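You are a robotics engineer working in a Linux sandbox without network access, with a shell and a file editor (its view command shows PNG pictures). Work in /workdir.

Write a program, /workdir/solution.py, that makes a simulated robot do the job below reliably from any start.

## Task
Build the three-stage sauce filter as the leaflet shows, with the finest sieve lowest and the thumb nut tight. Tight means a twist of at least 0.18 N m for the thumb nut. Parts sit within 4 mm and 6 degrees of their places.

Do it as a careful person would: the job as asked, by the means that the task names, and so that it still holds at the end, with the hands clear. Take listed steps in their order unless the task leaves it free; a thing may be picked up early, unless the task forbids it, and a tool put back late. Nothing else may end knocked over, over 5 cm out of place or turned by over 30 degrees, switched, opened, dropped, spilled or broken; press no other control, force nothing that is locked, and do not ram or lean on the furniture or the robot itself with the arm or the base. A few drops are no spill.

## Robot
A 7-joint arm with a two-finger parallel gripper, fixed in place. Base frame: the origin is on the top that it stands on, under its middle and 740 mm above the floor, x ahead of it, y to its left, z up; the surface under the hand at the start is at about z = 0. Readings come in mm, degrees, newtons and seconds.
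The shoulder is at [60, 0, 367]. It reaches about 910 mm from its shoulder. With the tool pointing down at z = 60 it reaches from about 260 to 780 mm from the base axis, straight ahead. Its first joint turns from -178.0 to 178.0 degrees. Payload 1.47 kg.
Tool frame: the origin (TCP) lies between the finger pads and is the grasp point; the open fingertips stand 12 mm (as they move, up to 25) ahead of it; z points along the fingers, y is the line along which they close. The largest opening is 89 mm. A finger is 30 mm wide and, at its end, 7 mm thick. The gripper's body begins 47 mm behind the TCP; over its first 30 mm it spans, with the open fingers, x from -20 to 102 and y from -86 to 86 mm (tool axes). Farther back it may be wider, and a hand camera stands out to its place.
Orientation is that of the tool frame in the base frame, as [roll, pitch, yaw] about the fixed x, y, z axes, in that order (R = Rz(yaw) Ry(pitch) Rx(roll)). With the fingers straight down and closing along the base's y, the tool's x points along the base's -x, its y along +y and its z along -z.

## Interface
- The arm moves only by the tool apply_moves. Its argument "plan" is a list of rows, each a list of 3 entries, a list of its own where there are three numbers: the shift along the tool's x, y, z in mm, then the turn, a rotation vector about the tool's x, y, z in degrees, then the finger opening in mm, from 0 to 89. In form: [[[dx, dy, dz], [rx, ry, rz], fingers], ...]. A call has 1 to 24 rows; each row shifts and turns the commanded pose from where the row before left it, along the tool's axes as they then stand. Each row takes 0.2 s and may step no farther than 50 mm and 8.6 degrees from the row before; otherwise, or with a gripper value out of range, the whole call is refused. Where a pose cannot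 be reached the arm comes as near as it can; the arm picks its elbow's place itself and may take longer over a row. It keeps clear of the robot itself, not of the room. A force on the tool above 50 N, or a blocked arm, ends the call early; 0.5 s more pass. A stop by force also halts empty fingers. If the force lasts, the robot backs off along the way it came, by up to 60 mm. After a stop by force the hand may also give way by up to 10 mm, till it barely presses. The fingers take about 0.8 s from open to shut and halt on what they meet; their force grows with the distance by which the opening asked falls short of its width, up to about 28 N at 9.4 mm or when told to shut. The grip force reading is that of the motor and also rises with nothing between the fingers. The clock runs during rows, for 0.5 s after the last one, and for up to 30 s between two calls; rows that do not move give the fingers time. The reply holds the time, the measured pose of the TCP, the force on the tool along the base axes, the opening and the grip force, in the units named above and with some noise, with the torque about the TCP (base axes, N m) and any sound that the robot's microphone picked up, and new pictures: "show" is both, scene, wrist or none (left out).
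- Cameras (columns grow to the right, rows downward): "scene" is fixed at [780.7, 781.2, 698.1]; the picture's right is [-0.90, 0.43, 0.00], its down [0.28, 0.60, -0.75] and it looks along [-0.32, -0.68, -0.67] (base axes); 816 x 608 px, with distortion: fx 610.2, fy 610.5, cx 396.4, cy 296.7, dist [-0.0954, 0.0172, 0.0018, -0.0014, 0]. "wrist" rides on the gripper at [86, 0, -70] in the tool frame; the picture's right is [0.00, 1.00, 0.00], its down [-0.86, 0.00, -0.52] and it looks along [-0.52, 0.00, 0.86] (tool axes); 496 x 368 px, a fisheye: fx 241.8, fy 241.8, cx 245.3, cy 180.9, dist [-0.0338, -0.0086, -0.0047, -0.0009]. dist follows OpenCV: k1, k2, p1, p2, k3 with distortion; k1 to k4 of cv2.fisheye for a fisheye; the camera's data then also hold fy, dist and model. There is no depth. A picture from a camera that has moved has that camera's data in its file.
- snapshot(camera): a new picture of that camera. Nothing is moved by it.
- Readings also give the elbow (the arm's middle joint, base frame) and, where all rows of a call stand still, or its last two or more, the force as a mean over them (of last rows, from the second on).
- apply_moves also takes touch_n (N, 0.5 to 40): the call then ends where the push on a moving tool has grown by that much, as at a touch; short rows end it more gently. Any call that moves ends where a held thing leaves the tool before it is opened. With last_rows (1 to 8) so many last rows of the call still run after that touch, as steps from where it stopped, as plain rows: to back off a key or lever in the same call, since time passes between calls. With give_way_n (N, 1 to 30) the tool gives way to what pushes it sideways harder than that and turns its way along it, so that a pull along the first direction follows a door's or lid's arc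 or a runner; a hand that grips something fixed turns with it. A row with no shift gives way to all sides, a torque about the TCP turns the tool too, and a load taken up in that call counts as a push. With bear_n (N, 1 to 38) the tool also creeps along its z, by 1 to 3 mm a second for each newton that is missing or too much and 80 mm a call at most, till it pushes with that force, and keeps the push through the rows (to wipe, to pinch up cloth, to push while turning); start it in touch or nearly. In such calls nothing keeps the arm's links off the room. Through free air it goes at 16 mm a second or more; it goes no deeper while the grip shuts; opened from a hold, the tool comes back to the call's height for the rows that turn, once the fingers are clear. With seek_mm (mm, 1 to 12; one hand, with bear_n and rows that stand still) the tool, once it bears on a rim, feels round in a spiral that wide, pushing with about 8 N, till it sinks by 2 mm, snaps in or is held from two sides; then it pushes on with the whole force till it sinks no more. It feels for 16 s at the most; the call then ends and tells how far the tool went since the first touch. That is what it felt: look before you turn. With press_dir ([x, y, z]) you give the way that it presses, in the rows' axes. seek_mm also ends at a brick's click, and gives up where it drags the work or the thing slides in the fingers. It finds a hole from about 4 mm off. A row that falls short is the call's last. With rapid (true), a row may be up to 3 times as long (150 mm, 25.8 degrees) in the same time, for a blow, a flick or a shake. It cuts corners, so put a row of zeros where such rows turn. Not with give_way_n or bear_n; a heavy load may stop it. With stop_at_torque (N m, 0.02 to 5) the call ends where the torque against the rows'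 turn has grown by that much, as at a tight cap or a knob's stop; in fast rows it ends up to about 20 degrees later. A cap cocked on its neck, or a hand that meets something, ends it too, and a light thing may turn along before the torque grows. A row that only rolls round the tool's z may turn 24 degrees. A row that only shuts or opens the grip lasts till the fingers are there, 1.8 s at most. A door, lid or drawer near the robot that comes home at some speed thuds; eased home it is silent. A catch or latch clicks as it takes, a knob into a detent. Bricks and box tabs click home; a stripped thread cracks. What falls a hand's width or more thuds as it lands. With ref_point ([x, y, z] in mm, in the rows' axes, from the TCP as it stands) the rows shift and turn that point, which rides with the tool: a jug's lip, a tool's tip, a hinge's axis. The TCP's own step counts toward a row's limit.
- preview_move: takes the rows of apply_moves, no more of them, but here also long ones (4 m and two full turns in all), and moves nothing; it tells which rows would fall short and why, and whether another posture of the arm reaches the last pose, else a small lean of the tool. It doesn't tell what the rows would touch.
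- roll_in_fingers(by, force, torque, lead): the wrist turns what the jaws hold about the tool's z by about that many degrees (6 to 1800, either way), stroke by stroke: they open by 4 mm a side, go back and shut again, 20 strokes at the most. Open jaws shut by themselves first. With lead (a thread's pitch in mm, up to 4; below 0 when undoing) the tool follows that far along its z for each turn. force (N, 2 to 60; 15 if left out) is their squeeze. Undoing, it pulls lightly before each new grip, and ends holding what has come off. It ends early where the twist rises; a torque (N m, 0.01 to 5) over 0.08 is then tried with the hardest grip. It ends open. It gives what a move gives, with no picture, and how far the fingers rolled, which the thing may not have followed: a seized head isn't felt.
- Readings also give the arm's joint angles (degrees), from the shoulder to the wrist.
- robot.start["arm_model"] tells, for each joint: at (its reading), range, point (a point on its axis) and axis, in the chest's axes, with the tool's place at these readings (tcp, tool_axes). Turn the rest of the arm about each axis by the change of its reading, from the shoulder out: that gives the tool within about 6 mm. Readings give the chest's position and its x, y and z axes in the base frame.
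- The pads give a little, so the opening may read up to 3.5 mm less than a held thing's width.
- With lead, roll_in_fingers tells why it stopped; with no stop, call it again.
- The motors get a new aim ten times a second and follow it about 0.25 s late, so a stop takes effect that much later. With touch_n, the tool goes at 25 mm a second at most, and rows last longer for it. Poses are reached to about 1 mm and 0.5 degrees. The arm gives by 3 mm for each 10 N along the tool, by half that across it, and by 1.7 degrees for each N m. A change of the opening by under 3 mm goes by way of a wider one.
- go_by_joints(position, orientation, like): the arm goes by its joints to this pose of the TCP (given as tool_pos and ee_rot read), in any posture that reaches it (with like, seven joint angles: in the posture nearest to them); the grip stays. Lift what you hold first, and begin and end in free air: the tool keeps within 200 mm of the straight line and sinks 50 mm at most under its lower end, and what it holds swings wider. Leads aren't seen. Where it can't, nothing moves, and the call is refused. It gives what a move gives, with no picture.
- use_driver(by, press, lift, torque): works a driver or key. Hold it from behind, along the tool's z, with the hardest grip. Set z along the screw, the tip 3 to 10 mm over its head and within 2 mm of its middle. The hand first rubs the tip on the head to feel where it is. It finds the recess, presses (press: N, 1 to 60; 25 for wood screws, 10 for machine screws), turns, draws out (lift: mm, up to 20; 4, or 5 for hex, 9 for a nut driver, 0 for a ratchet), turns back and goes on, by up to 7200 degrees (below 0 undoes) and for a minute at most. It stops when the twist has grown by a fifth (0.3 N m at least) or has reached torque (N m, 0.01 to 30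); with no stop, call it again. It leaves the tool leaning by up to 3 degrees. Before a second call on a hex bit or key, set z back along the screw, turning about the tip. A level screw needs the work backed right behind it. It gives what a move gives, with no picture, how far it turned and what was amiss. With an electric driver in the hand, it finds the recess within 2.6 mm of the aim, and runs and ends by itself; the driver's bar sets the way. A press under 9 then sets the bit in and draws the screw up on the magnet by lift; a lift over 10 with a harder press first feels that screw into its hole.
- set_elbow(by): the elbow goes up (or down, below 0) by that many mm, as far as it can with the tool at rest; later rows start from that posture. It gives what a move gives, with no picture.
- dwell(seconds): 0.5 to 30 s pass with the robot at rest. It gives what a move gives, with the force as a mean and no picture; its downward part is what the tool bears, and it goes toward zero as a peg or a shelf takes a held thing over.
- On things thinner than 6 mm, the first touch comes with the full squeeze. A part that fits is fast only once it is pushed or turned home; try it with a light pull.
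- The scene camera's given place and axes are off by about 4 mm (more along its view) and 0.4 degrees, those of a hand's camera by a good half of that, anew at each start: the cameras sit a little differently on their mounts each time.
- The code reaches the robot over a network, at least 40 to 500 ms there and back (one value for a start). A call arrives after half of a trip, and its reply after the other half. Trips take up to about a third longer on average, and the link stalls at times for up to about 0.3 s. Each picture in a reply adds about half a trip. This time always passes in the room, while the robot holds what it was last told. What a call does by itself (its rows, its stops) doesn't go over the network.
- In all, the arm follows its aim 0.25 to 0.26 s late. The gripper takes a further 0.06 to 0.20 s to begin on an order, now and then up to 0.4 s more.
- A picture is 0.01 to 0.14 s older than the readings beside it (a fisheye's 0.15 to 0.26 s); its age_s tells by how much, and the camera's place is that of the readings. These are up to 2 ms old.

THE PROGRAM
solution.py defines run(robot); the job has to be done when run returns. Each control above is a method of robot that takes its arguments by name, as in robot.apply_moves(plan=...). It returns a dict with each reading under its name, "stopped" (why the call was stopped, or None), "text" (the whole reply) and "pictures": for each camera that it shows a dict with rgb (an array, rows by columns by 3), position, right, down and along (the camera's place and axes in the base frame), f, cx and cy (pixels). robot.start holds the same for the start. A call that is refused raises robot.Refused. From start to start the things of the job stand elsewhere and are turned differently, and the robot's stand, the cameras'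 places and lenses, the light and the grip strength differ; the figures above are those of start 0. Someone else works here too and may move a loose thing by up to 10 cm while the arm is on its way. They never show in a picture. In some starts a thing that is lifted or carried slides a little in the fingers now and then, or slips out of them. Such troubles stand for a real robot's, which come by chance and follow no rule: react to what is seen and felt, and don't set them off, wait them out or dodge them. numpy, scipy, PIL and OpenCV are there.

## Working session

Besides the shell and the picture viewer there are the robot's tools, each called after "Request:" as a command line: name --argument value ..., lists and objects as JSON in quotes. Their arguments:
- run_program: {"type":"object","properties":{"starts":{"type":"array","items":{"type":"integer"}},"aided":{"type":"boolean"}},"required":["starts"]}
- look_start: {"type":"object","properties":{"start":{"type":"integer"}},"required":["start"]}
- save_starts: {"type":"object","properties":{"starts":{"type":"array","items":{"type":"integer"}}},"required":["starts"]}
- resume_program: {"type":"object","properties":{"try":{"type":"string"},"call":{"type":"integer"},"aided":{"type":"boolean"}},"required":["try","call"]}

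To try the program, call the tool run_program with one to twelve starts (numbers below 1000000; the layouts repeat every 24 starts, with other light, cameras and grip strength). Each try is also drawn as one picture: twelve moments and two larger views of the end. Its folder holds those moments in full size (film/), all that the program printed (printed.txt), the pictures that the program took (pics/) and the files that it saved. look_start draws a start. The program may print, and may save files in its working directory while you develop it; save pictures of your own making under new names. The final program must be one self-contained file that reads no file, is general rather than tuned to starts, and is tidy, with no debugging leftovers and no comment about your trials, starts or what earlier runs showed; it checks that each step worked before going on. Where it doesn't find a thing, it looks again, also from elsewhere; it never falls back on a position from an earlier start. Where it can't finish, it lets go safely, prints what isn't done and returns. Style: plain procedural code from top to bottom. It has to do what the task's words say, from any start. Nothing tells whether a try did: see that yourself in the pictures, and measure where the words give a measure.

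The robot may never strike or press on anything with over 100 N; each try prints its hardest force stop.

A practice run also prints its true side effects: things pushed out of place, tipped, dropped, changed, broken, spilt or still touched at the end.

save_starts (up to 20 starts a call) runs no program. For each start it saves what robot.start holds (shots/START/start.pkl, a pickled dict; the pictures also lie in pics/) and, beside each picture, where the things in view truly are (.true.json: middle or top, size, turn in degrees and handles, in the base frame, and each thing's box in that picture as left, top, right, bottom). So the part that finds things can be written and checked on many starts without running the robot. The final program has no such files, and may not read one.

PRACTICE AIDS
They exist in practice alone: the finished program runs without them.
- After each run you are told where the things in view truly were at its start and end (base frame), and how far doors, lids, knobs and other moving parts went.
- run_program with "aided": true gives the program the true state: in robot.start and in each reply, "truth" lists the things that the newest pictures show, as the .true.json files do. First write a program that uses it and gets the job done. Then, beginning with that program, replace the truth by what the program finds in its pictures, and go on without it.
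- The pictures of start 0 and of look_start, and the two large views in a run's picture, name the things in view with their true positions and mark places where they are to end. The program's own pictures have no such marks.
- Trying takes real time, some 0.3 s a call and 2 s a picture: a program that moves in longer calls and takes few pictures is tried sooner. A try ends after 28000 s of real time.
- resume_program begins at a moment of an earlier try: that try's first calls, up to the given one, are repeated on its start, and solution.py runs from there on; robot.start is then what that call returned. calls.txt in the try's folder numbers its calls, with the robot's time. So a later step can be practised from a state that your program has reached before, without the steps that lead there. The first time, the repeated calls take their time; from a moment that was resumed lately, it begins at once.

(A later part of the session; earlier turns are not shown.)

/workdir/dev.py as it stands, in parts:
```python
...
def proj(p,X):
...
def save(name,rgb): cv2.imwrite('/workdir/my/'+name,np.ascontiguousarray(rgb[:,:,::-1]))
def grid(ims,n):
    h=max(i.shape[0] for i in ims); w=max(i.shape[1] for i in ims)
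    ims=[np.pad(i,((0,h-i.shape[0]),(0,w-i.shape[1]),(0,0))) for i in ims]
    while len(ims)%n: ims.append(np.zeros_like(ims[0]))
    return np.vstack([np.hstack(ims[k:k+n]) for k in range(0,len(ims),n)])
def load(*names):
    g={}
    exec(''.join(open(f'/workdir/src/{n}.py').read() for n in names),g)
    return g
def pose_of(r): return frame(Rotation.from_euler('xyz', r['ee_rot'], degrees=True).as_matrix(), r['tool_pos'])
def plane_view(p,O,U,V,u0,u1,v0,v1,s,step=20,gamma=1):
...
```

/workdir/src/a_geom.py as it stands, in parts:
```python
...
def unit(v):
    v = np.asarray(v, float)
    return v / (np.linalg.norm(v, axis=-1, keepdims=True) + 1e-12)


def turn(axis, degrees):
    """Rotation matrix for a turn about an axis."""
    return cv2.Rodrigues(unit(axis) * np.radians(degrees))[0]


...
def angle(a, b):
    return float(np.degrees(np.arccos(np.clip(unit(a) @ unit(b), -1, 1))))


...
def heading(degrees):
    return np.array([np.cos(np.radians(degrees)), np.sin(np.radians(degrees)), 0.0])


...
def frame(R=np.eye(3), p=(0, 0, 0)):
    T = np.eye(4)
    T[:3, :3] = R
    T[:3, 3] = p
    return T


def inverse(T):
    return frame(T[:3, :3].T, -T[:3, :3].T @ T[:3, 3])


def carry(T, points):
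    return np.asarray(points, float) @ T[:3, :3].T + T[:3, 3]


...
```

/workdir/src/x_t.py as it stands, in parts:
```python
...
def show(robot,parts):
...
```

```bash
cd /workdir; python3 -c "
from dev import *
L=pickle.load(open('runs/009_start8/log.pkl','rb'))
for n,kw,r in L: print(n,r['time_s'],r['tool_pos'],r['contact_force'],r['stopped'],r['joint angles'],[k for k in r if 'sound' in k or 'hear' in k])
ims=[cv2.resize(r['pictures']['scene']['rgb'],None,fx=.55,fy=.55,interpolation=cv2.INTER_AREA) for n,kw,r in L if r['pictures']]
ims+=[r['pictures']['wrist']['rgb'][16:-18,24:-23] for n,kw,r in L if r['pictures']]
save('a.png',grid(ims,4))
P=pickle.load(open('runs/009_start21/pics.pkl','rb')); print([(i,p[0]) for i,p in enumerate(P)])
"
```

```text
start 0.0 [527.9, -81.3, 258.8] [0.3, 0.0, 0.1] None [66.2, 48.7, -91.4, 118.2, 51.9, 72.7, 133.4] []
go_by_joints 2.6 [354.7, 55.9, 289.5] [-0.8, -0.4, -0.5] None [21.7, -32.6, -10.3, 152.5, -6.4, 59.7, 59.2] []
apply_moves 3.5 [355.1, 55.9, 289.5] [0.3, -0.3, -0.6] None [21.8, -32.4, -10.4, 152.3, -6.3, 59.8, 59.2] []
go_by_joints 6.2 [484.2, 237.4, 289.7] [0.4, 0.7, -0.2] None [29.2, 5.2, 0.0, 117.1, 0.1, 57.6, 72.1] []
apply_moves 7.8 [484.2, 238.1, 289.8] [-0.2, 0.7, 0.2] None [29.3, 5.3, 0.0, 117.0, 0.1, 57.6, 72.2] []
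go_by_joints 9.6 [578.3, 340.2, 290.8] [-0.5, 0.7, 0.1] None [32.1, 31.4, 1.6, 79.9, -0.8, 68.9, 76.7] []
apply_moves 10.5 [578.3, 340.3, 289.9] [0.3, -0.2, -0.5] None [32.0, 31.4, 1.6, 80.0, -0.7, 68.7, 76.7] []
[(0, 'stand'), (1, 'stand'), (2, 'stand'), (3, 'lid top'), (4, 'lid pre'), (5, 'lid held'), (6, 'lid show'), (7, 'plate top'), (8, 'plate pre'), (9, 'plate held'), (10, 'yellow top'), (11, 'yellow pre'), (12, 'yellow held'), (13, 'cup top'), (14, 'cup pre'), (15, 'cup held'), (16, 'cup show'), (17, 'funnel top'), (18, 'funnel pre'), (19, 'funnel held'), (20, 'funnel show'), (21, 'sleeve top'), (22, 'sleeve pre'), (23, 'sleeve held'), (24, 'sleeve show'), (25, 'jar top'), (26, 'jar pre'), (27, 'jar held'), (28, 'jar show'), (29, 'arm top'), (30, 'arm pre'), (31, 'arm held'), (32, 'arm show'), (33, 'nut'), (34, 'nut'), (35, 'nut')]
```

View /workdir/my/a.png

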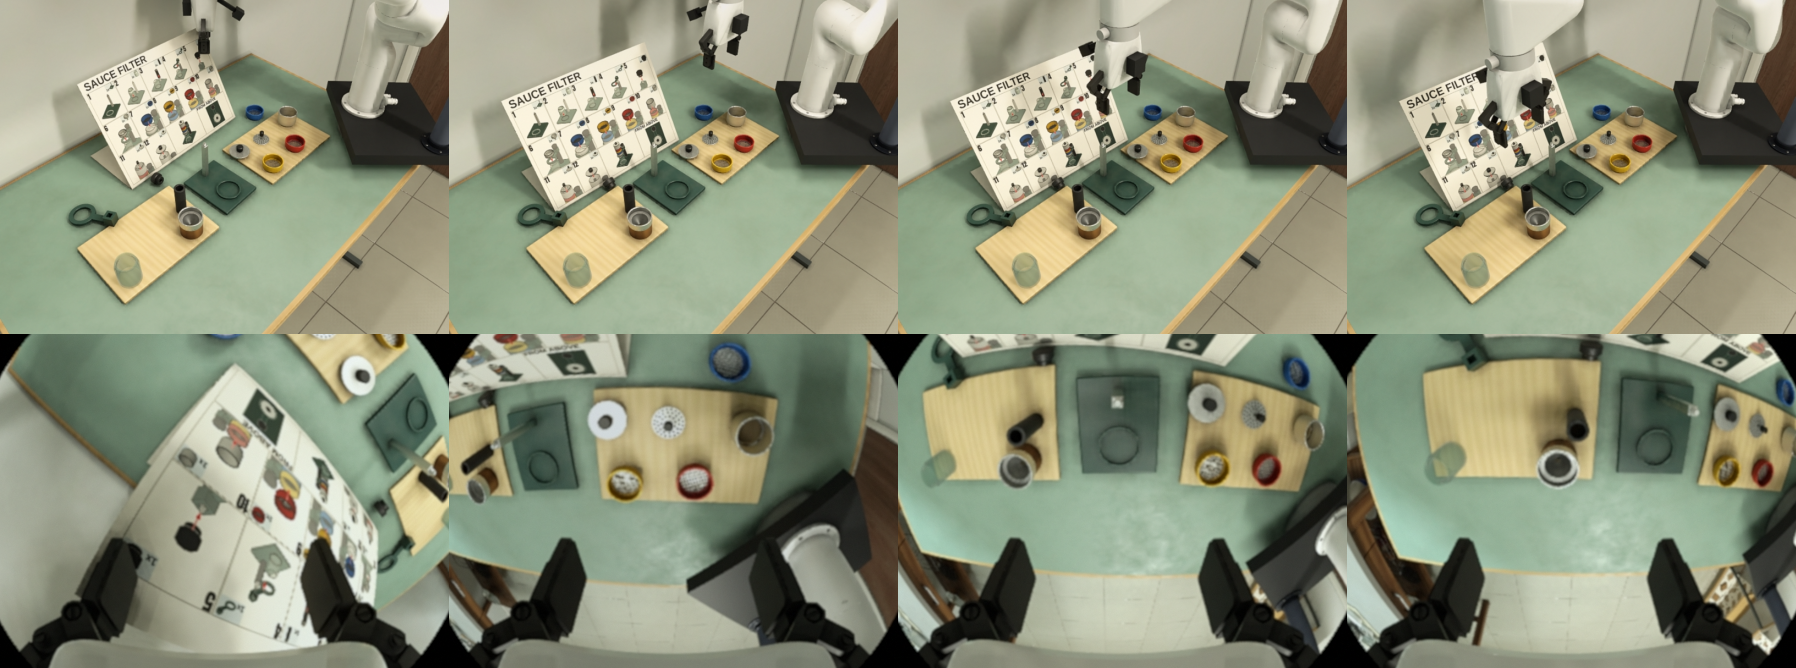

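```bash
cd /workdir; python3 -c "
from dev import *
P=pickle.load(open('runs/009_start21/pics.pkl','rb'))
ims=[]
for i in (6,16,20,24,28,32):
    n,p,st=P[i];T=pose_of(st)
    z=T[:3,2]; print(n,angle(z,p['along']),np.linalg.norm(T[:3,3]-p['position']))
    c=proj(p,T[:3,3]+z*(35 if i!=32 else 20)).astype(int)
    if i==32: c=proj(p,T[:3,3]+z*20-T[:3,0]*40).astype(int)
    w=110 if i!=32 else 180
    im=p['rgb'][max(0,c[1]-120):c[1]+120,max(0,c[0]-w):c[0]+w]
    ims.append(cv2.resize((255*(im/255.)**.7).astype(np.uint8),None,fx=2 if i!=32 else 440/360,fy=2 if i!=32 else 440/360,interpolation=cv2.INTER_CUBIC))
save('a.png',grid(ims,3))
ims=[]
for i in (0,1,3,7,10,13,17,21,25,29,33,34):
    n,p,st=P[i]
    im=p['rgb'][20:240,138:358]
    ims.append(cv2.resize((255*(im/255.)**.7).astype(np.uint8),None,fx=2,fy=2,interpolation=cv2.INTER_CUBIC))
save('b.png',grid(ims,4))
"
```

```text
lid show 89.99705304494476 292.4126365258519
cup show 89.8969140261202 291.79186075009017
funnel show 89.996976594347 291.6350630496957
sleeve show 90.09692635472052 291.9962157289029
jar show 89.89682108766878 291.78070532507803
arm show 89.99703293300402 291.8316980727077
```

View /workdir/my/a.png

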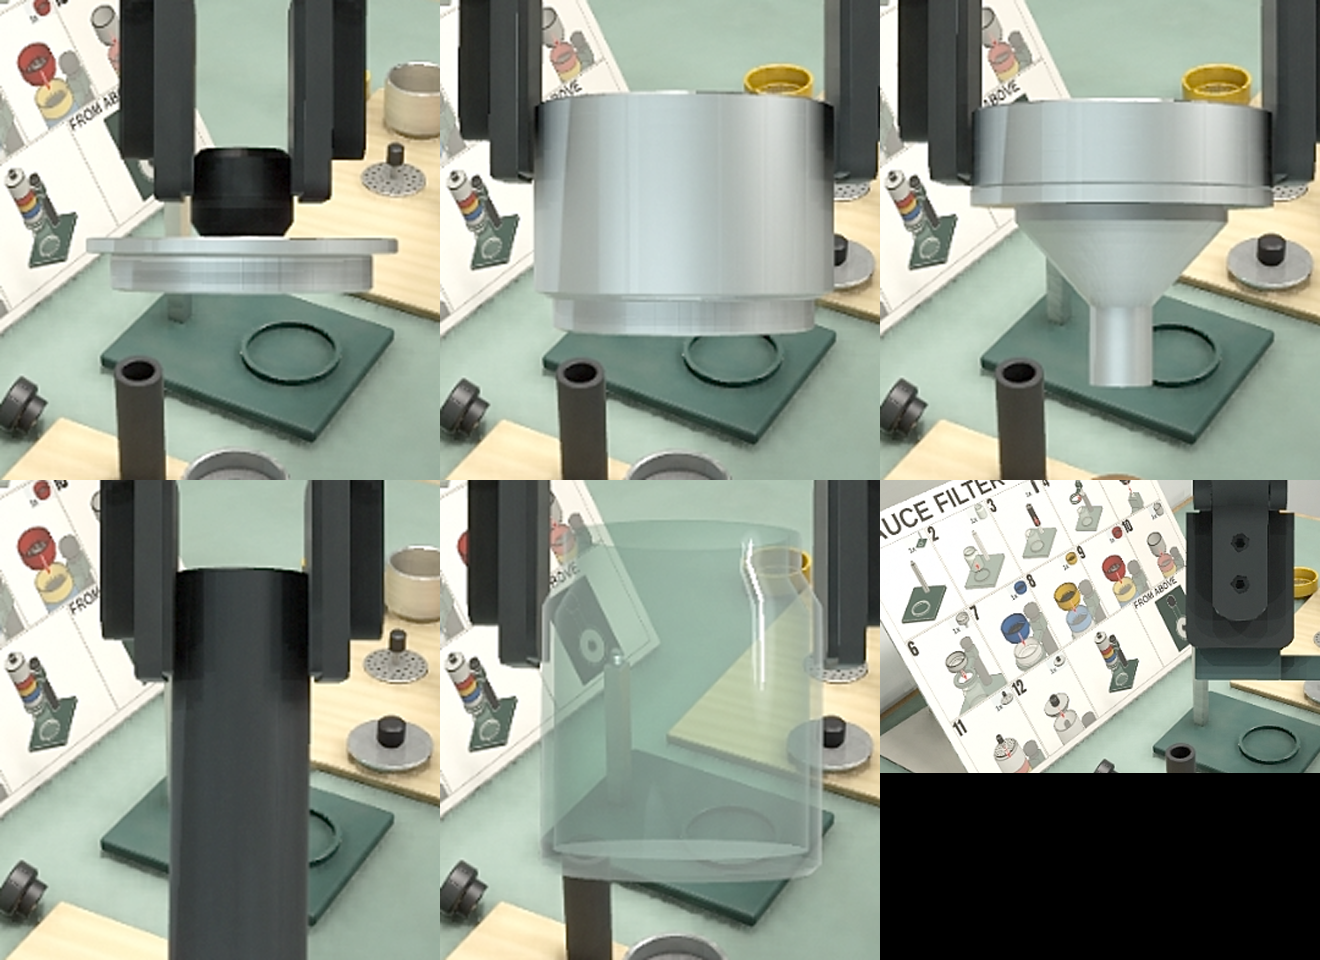

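View /workdir/my/b.png

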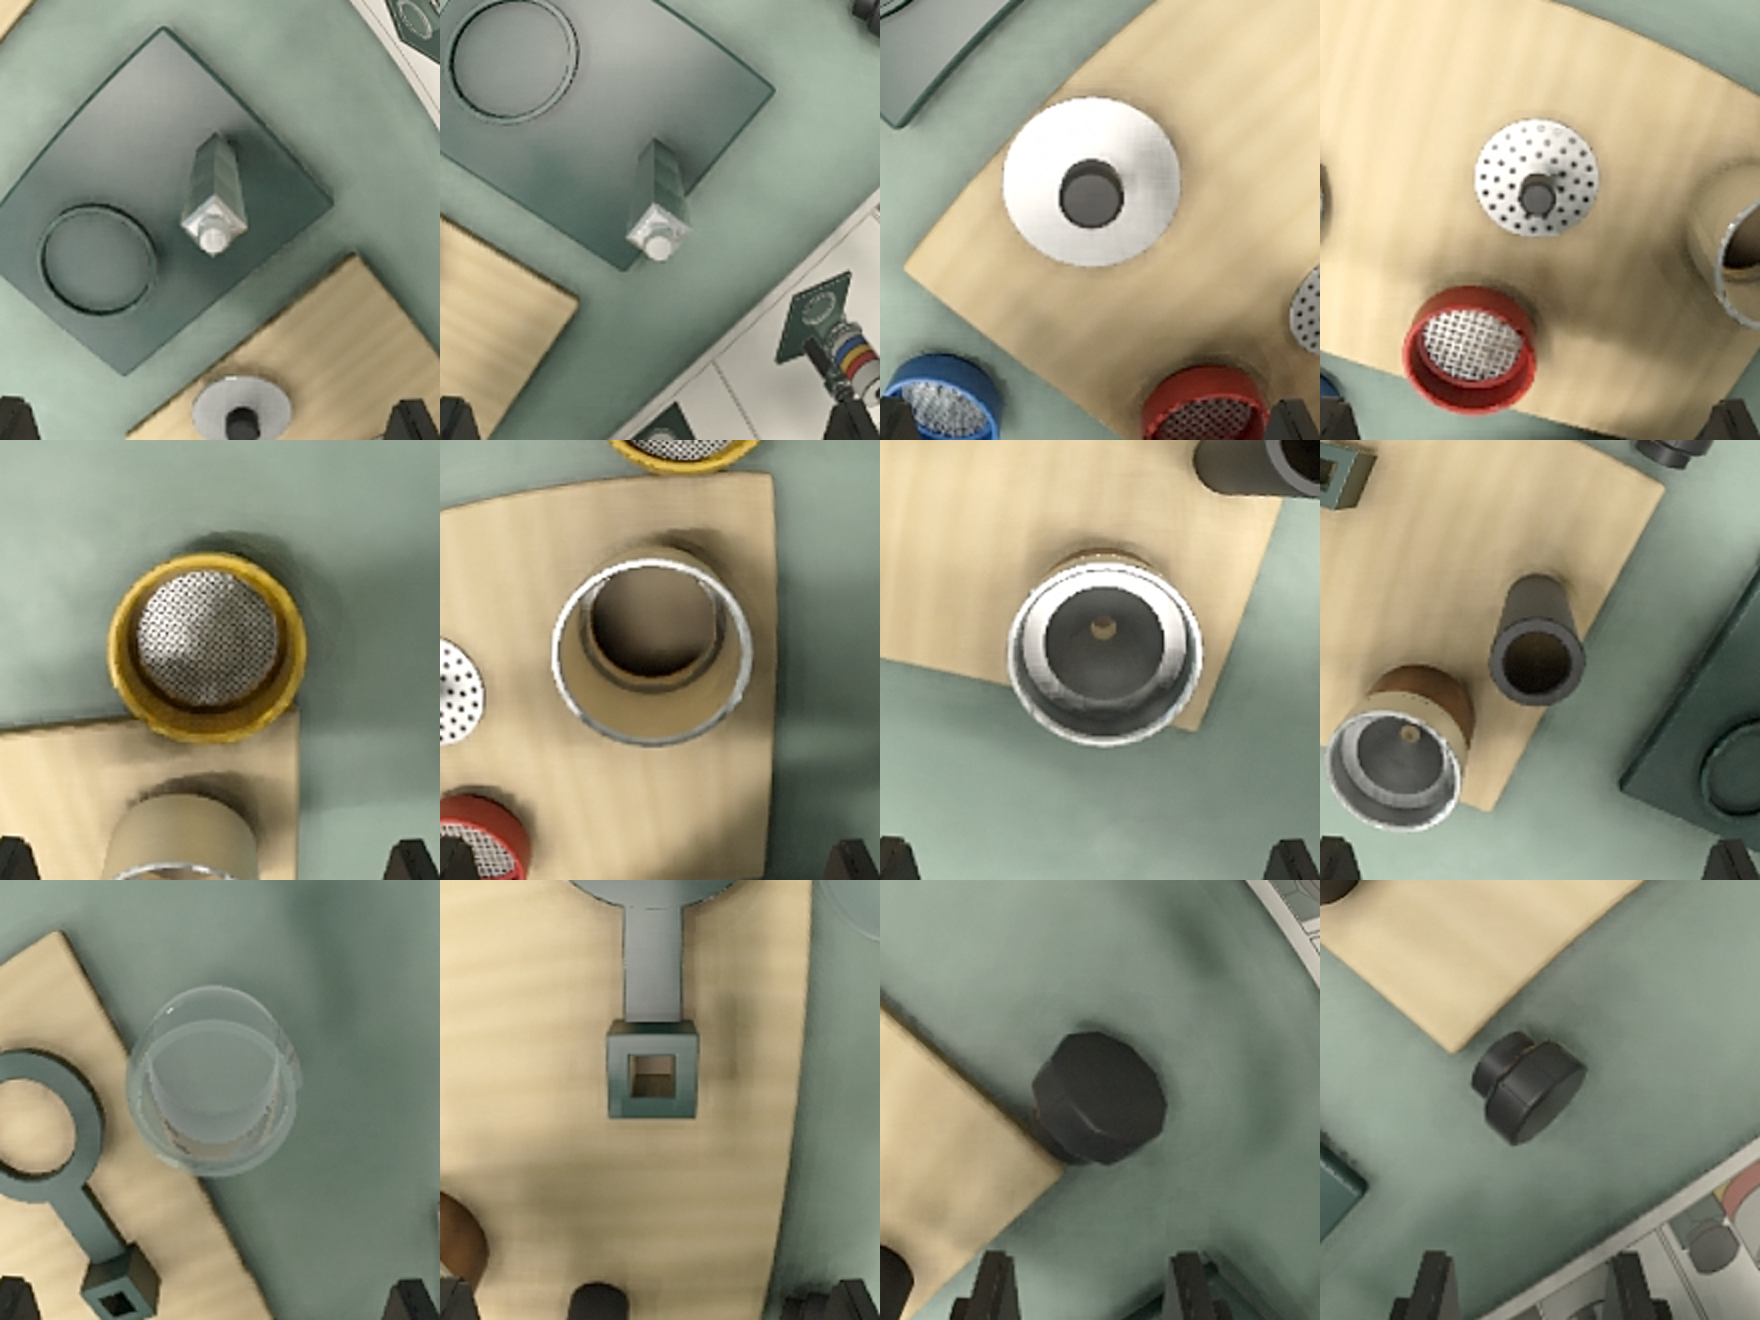

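```bash
cd /workdir
cat > src/c_shapes.py <<'EOF'


# ---------------------------------------------------------------- shapes

def lathe(profile, x=0.0, y=0.0, rings=None):
    """A solid of revolution about z from a closed (radius, height) outline; rings picks the corners that show."""
    profile = np.array(profile, float)
    return {"profile": profile, "at": np.array([x, y, 0.0]), "rings": range(len(profile)) if rings is None else rings}


def block(x0, x1, y0, y1, z0, z1):
    return np.array([[x0, y0, z0], [x1, y1, z1]], float)


def corners(box):
    return np.array([[box[i, 0], box[j, 1], box[k, 2]] for i in (0, 1) for j in (0, 1) for k in (0, 1)])


def box_lines(box):
    c = corners(box)
    return [(c[i], c[i | bit]) for i in range(8) for bit in (1, 2, 4) if not i & bit]


def loop(*points):
    return list(zip(points, points[1:] + points[:1]))


def shape(lathes=(), blocks=(), lines=(), step=2.5, clear=False):
    """A thing's solids, with points and tangents along the edges that a camera may see."""
    points, tangents = [], []
    for solid in lathes:
        for r, z in solid["profile"][list(solid["rings"])]:
            a = np.linspace(0, 2 * np.pi, int(2 * np.pi * r / step), endpoint=False)
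            points.append(np.stack([r * np.cos(a), r * np.sin(a), z + 0 * a], 1) + solid["at"])
            tangents.append(np.stack([-np.sin(a), np.cos(a), 0 * a], 1))
    for a, b in lines:
        a, b = np.array(a, float), np.array(b, float)
        n = max(1, int(np.linalg.norm(b - a) / step))
        points.append(a + (np.arange(n)[:, None] + 0.5) / n * (b - a))
        tangents.append(np.tile(unit(b - a), (n, 1)))
    return {"lathes": lathes, "blocks": blocks, "points": np.vstack(points), "tangents": np.vstack(tangents),
            "step": step, "clear": clear}


def hits(form, origins, rays):
    """How far each ray goes till it meets the shape (in the shape's axes); inf where it misses."""
    first = np.full(len(rays), np.inf)
    with np.errstate(divide="ignore", invalid="ignore"):
        for box in form["blocks"]:
            a, b = (box[0] - origins) / rays, (box[1] - origins) / rays
            enter, leave = np.minimum(a, b).max(1), np.maximum(a, b).min(1)
            first = np.where((enter < leave) & (leave > 0), np.minimum(first, np.maximum(enter, 0)), first)
        for solid in form["lathes"]:
            o = np.broadcast_to(origins - solid["at"], rays.shape)
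            r0, z0 = solid["profile"].T
            r1, z1 = np.roll(solid["profile"], -1, 0).T
            dd = (rays[:, :2] ** 2).sum(1)[:, None]
            od = (o[:, :2] * rays[:, :2]).sum(1)[:, None]
            oo = (o[:, :2] ** 2).sum(1)[:, None]
            flat = z0 == z1
            t = (z0[flat] - o[:, 2:]) / rays[:, 2:]
            r = np.sqrt(np.maximum(oo + 2 * od * t + dd * t * t, 0))
            met = (t > 0) & ((r - r0[flat]) * (r - r1[flat]) <= 0)
            first = np.minimum(first, np.where(met, t, np.inf).min(1, initial=np.inf))
            r0, r1, z0, z1 = r0[~flat], r1[~flat], z0[~flat], z1[~flat]
            slope = (r1 - r0) / (z1 - z0)
            ro, rd = r0 + slope * (o[:, 2:] - z0), slope * rays[:, 2:]
            a, b = dd - rd * rd, od - ro * rd
            root = np.sqrt(b * b - a * (oo - ro * ro))
            for t in ((-b - root) / a, (-b + root) / a):
                z = o[:, 2:] + t * rays[:, 2:]
                first = np.minimum(first, np.where((t > 0) & ((z - z0) * (z - z1) <= 0), t, np.inf).min(1))
    return first


def contour(form, eye):
    """Edge points and tangents of a shape that are seen from a place, both in the shape's axes."""
    points, tangents = [form["points"]], [form["tangents"]]
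    for solid in form["lathes"]:
        e = eye - solid["at"]
        outline = solid["profile"]
        for (r0, z0), (r1, z1) in zip(outline, np.roll(outline, -1, 0)):
            n = int(np.hypot(r1 - r0, z1 - z0) / form["step"])
            if z1 <= z0 or n == 0:
                continue
            c = (r0 + (r1 - r0) / (z1 - z0) * (e[2] - z0)) / (np.hypot(e[0], e[1]) + 1e-9)
            for side in (-1, 1) if abs(c) < 1 else ():
                a = np.arctan2(e[1], e[0]) + side * np.arccos(c)
                p0, p1 = np.array([r0 * np.cos(a), r0 * np.sin(a), z0]), np.array([r1 * np.cos(a), r1 * np.sin(a), z1])
                points.append(p0 + (np.arange(n)[:, None] + 0.5) / n * (p1 - p0) + solid["at"])
                tangents.append(np.tile(unit(p1 - p0), (n, 1)))
    points, tangents = np.vstack(points), np.vstack(tangents)
    if form["clear"]:
        return points, tangents
    rays = unit(eye - points)
    seen = np.isinf(hits(form, points + 0.3 * rays, rays))
    return points[seen], tangents[seen]
EOF
cat > src/d_view.py <<'EOF'


# ---------------------------------------------------------------- pictures

def project(view, points):
    """Pixel places of points in the base frame."""
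    c = (points - view["T"][:3, 3]) @ view["T"][:3, :3]
    k = view["dist"]
    if view["fisheye"]:
        r = np.hypot(c[..., 0], c[..., 1]) + 1e-9
        a = np.minimum(np.arctan2(r, c[..., 2]), 1.4)
        s = a * a
        xy = c[..., :2] * (a * (1 + s * (k[0] + s * (k[1] + s * (k[2] + s * k[3])))) / r)[..., None]
    else:
        depth = np.maximum(c[..., 2], 0.8 * np.hypot(c[..., 0], c[..., 1]) + 1e-9)
        x, y = c[..., 0] / depth, c[..., 1] / depth
        s = x * x + y * y
        g = 1 + s * (k[0] + s * (k[1] + s * k[4]))
        xy = np.stack([x * g + 2 * k[2] * x * y + k[3] * (s + 2 * x * x),
                       y * g + 2 * k[3] * x * y + k[2] * (s + 2 * y * y)], -1)
    return xy * view["f"] + view["centre"]


def sample(image, uv):
    """An image's values at pixel places; zero outside it."""
    flat = uv.reshape(-1, 2).astype(np.float32)
    padded = np.zeros((len(flat) // 1000 + 1, 1000, 2), np.float32)
    padded.reshape(-1, 2)[:len(flat)] = flat
    values = cv2.remap(image, padded, None, cv2.INTER_LINEAR)
    return values.reshape(-1, *image.shape[2:])[:len(flat)].reshape(*uv.shape[:-1], *image.shape[2:])


def blur(image, sigma):
    return cv2.GaussianBlur(image, (0, 0), sigma)


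def base_view(picture):
    axes = np.array([picture["right"], picture["down"], picture["along"]]).T
    view = {"rgb": picture["rgb"], "T": frame(Rotation.from_matrix(axes).as_matrix(), picture["position"]),
            "f": np.array([picture["f"], picture["fy"]]), "centre": np.array([picture["cx"], picture["cy"]]),
            "dist": picture["dist"], "fisheye": picture["model"] == "fisheye"}
    image = blur(picture["rgb"].astype(np.float32), 0.6)
    level = blur(image.mean(2), 3)[..., None] + 30
    gx = cv2.Scharr(image, -1, 1, 0) / 32
    gy = cv2.Scharr(image, -1, 0, 1) / 32
    tensor = np.stack([(gx * gx).mean(2), (gx * gy).mean(2), (gy * gy).mean(2)], -1)
    view["tensor"] = tensor
    energy = tensor[..., 0] + tensor[..., 2]
    view["floor"] = (4 * np.median(energy) + (0.008 * level[..., 0]) ** 2).astype(np.float32)
    view["free"] = np.ones(energy.shape, np.float32)
    return view


def edges_in(view, form, T):
    """The shape's seen edge points: in the base frame, in pixels, their pixel normals and their length in pixels."""
    points, tangents = contour(form, carry(inverse(T), view["T"][:3, 3]))
    points = carry(T, points)
    uv = project(view, points)
    along = project(view, points + tangents @ T[:3, :3].T) - uv
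    length = np.linalg.norm(along, axis=1) * form["step"]
    keep = sample(view["free"], uv) > 0.99
    return points[keep], uv[keep], unit(along[keep])[:, ::-1] * [1, -1], length[keep]


def edge_peaks(view, uv, normals, reach):
    """Along each normal: where the picture has edges that run the right way, and how clear they are (0 to 1)."""
    steps = np.arange(-reach - 0.5, reach + 0.6, 0.5)
    places = uv[:, None] + steps[:, None] * normals[:, None]
    tensor = sample(view["tensor"], places)
    nx, ny = normals[:, :1], normals[:, 1:]
    across = tensor[..., 0] * nx * nx + 2 * tensor[..., 1] * nx * ny + tensor[..., 2] * ny * ny
    energy = tensor[..., 0] + tensor[..., 2]
    clarity = np.clip((5 * across - 4 * energy) / (energy + sample(view["floor"], uv)[:, None]), 0, 1)
    g = np.sqrt(np.maximum(across, 0))
    left, mid, right = g[:, :-2], g[:, 1:-1], g[:, 2:]
    peak = (mid > left) & (mid >= right)
    offsets = steps[1:-1] + 0.25 * (left - right) / np.minimum(left - 2 * mid + right, -1e-6) * peak
    return offsets, clarity[:, 1:-1] * peak * (sample(view["free"], places[:, 1:-1]) > 0.99)


def pixel_slopes(view, points, normals, pivot):
    """How far edge points move along their pixel normals for a shift (mm) and a turn (degrees) about the pivot."""
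    uv = project(view, points)
    shift = np.stack([((project(view, points + e) - uv) * normals).sum(1) for e in np.eye(3)], 1)
    return np.hstack([shift, np.radians(np.cross(points - pivot, shift))])


def moved(T, delta, pivot):
    R = turn(delta[3:], np.linalg.norm(delta[3:]))
    return frame(R @ T[:3, :3], R @ (T[:3, 3] - pivot) + pivot + delta[:3])


def matches(offsets, clarity, expected, width):
    """The likeliest edge for each point, and how much it is believed."""
    belief = clarity * np.exp(-0.5 * ((offsets - expected[:, None]) / width) ** 2)
    total = belief.sum(1)
    return (belief * offsets).sum(1) / (total + 1e-9), total / (total + 0.25)


def fit(form, T, views, slack, widths=(2.5, 1.5, 1.0, 0.7)):
    """Moves a shape onto the pictures' edges. slack: how far it may be off, as 3 shifts and 3 turns (base axes)."""
    middle = form["points"].mean(0)
    prior = np.diag(1 / np.array(slack, float) ** 2)
    gone = np.zeros(6)
    for width in widths:
        pivot = carry(T, middle)
        rows = []
        for view in views:
            points, uv, normals, length = edges_in(view, form, T)
            if len(points):
                rows.append((pixel_slopes(view, points, normals, pivot), np.minimum(length, 3) / 6,
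                             *edge_peaks(view, uv, normals, np.ceil(2.5 * width + 1))))
        if not rows:
            break
        slopes, weight, offsets, clarity = (np.concatenate(column) for column in zip(*rows))
        delta = np.zeros(6)
        for _ in range(4):
            target, belief = matches(offsets, clarity, slopes @ delta, width)
            w = slopes.T * (weight * belief / width ** 2)
            delta = np.linalg.solve(w @ slopes + prior, w @ target - prior @ gone)
        gone += delta
        T = moved(T, delta, pivot)
    return T
EOF
cat >> dev.py <<'EOF'
def overlay(G,view,items,box=None,s=3,gamma=.7,pad=12):
    uvs=[G['edges_in'](view,f,T)[1] for f,T in items]
    if box is None:
        a=np.vstack(uvs); lo=np.maximum(a.min(0)-pad,0).astype(int); hi=(a.max(0)+pad).astype(int); box=(*lo,*hi)
    im=view['rgb'][box[1]:box[3],box[0]:box[2]]
    if s>20: s=s/max(im.shape[:2])
    im=cv2.resize((255*(im/255.)**gamma).astype(np.uint8),None,fx=s,fy=s,interpolation=cv2.INTER_CUBIC)
    for k,uv in enumerate(uvs):
        for u in uv:
            cv2.circle(im,tuple(np.round(((u-box[:2]+.5)*s-.5)*16).astype(int).tolist()),14,[(255,0,255),(255,0,0),(0,0,255),(0,255,255)][k%4],-1,cv2.LINE_AA,4)
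    return im
EOF
cat > geo1.py <<'EOF'
from dev import *
G=load('a_geom','b_kin','c_shapes','d_view'); globals().update(G)
P=pickle.load(open('runs/009_start21/pics.pkl','rb'))
S={
'lid':shape([lathe([(0,0),(25.3,0),(25.3,7),(30,7),(30,10),(8,10),(10,12.5),(10,25),(8,27),(0,27)])]),
'cup':shape([lathe([(22,0),(25.3,0),(25.3,7),(29,7),(29,43),(26,43),(26,9),(22,9)])]),
'funnel':shape([lathe([(4,0),(6,0),(6,15),(20.5,31.5),(20.5,34),(29,34),(29,52),(26,52),(26,37),(19,37),(4,15)])]),
'sleeve':shape([lathe([(9,0),(13.2,0),(13.2,82),(9,82)])]),
'jar':shape([lathe([(0,0),(25,0),(27,2),(27,50),(23,57),(23,64),(21,64),(21,57),(25,50),(25,4),(0,4)])],clear=True),
'yellow':shape([lathe([(22,0),(25.3,0),(25.3,7),(29,7),(29,25),(26,25),(26,9),(22,9)])]),
'plate':shape([lathe([(0,0),(25,0),(25,2),(3,2),(3,17),(6.5,17),(6.5,31),(0,31)])]),
}
if __name__=='__main__':
  ims=[]
  for n,i,tz,foot,w in (('lid',6,27,10,20),('cup',16,38,10,58),('funnel',20,51,12,58),('sleeve',24,72,10,26),('jar',28,40,0,54)):
    _,p,st=P[i]; v=base_view(p); Tt=pose_of(st)
    tip=12+np.sqrt(55**2-(w/2-9)**2)-42.04
    T=Tt@frame(np.diag([1,-1,-1.]),[0,0,tip+tz-foot])
    T=fit(S[n],T,[v],[5,5,5,1,1,1],widths=(12,8,6,4,3,2,1.5,1))
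    print(n,(inverse(Tt)@T)[:3,3],tip+tz-foot,np.linalg.norm(T[:3,3]-p['position']))
    ims.append(overlay(G,v,[(S[n],T)],s=560))
  save('a.png',grid(ims,3))
EOF
python3 geo1.py
```

```text
lid [-0.42 -3.79 44.16] 41.95090833947008 290.94733558420853
cup [-1.54 -4.09 51.75] 49.194753829797996 291.78831573083585
funnel [ 0.7  -3.76 62.17] 60.194753829798 290.1492763669859
sleeve [-0.05 -3.06 88.36] 86.81435260760992 294.55871205762963
jar [ 3.1  -3.85 63.17] 61.93114584074513 288.0055283117394
```

View /workdir/my/a.png

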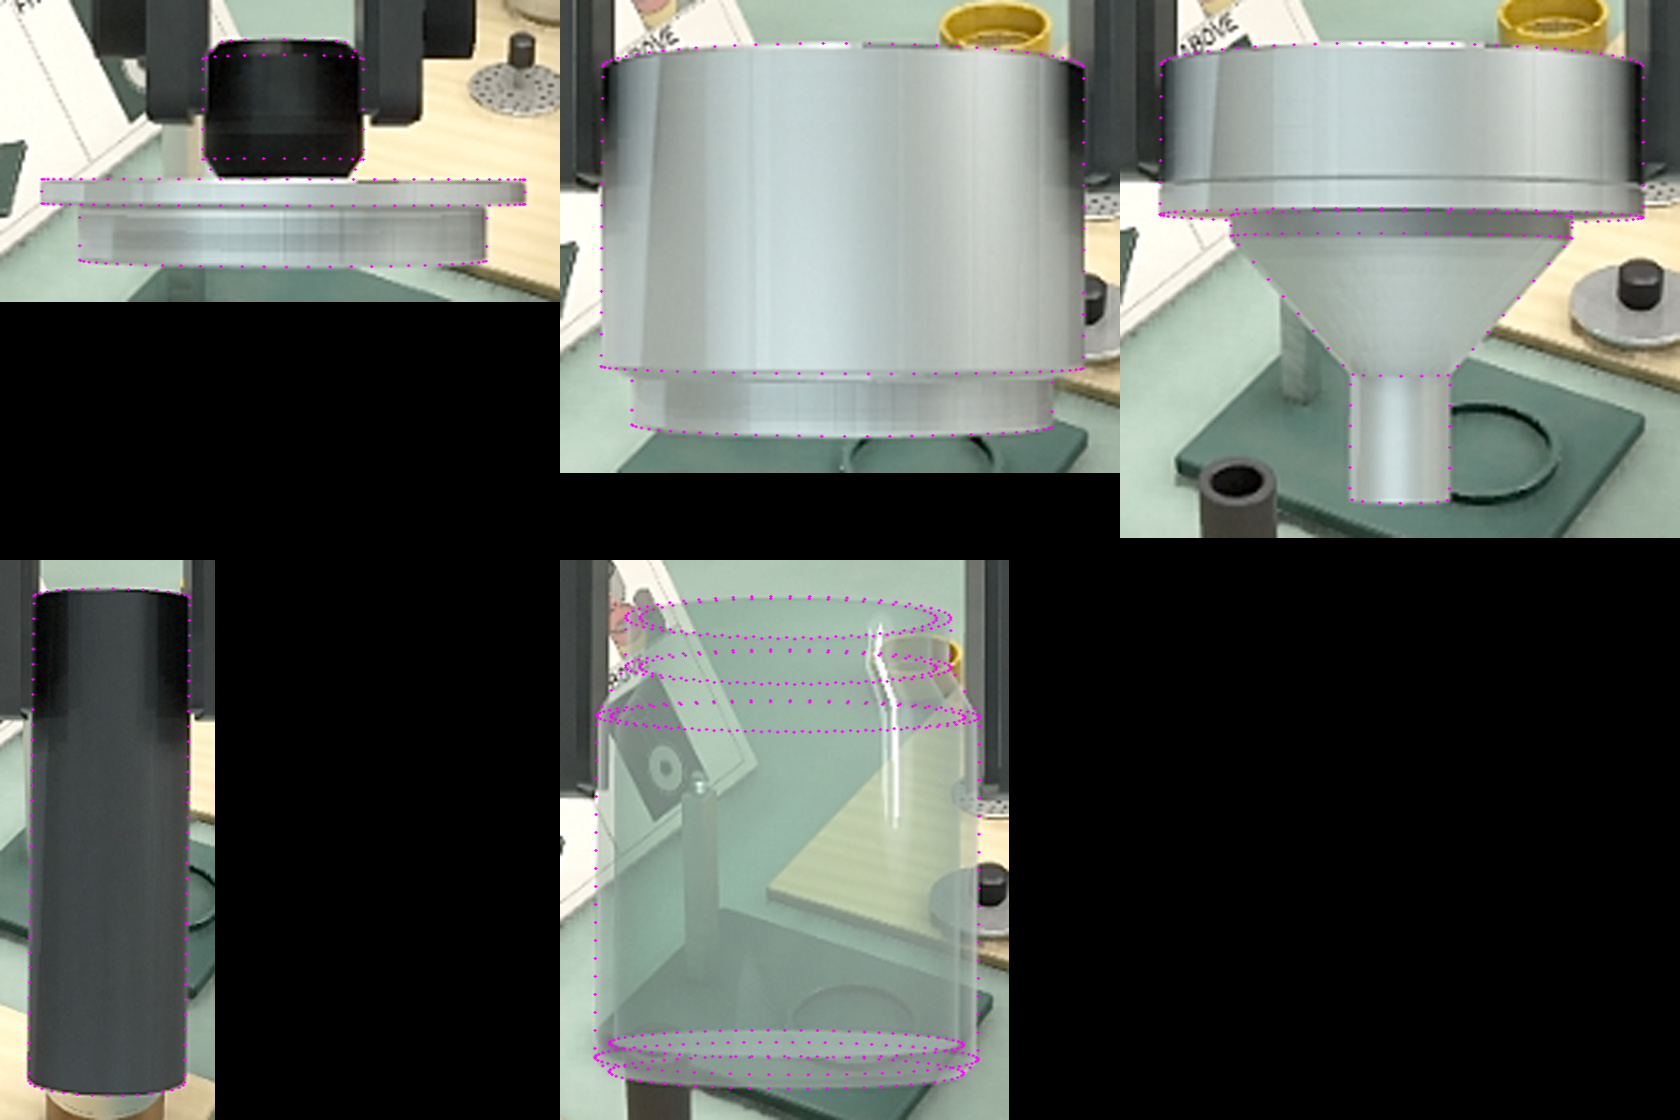

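```bash
cd /workdir; cat > geo2.py <<'EOF'
from dev import *
P=pickle.load(open('runs/009_start21/pics.pkl','rb'))
U=heading(-137-90);V=heading(-137)
ims=[]
c=np.array([424,65,0.])
for i in (0,2): ims.append(plane_view(P[i][1],c+[0,0,12],U,V,-90,90,-70,70,3,10,.7))
pc=c-U*45
ims.append(grid([plane_view(P[i][1],pc+[0,0,118],U,V,-20,20,-20,20,6,5,.9) for i in (0,1,2)],2))
U=heading(45);V=heading(135);c=np.array([649,265,0.])
ims.append(plane_view(P[25][1],c+[0,0,16],U,V,-75,75,-45,45,3.6,10,.7))
ims.append(plane_view(P[29][1],c+[0,0,36],U,V,-75,-25,-25,25,7,5,.7))
n,p,st=P[32];T=pose_of(st)
ims.append(plane_view(p,T[:3,3],T[:3,0],T[:3,2],-30,130,-10,50,3.3,10,.7))
ims.append(cv2.resize(P[9][1]['rgb'][140:300,165:325],None,fx=2.6,fy=2.6,interpolation=cv2.INTER_CUBIC))
ims.append(cv2.resize(P[12][1]['rgb'][140:340,145:345],None,fx=2.1,fy=2.1,interpolation=cv2.INTER_CUBIC))
ims.append(cv2.resize((255*(P[16][1]['rgb']/255.)**.6).astype(np.uint8)[340:410,270:350],None,fx=6,fy=6,interpolation=cv2.INTER_CUBIC))
save('a.png',grid(ims,3))
EOF
python3 geo2.py
```

```text
(no output)
```

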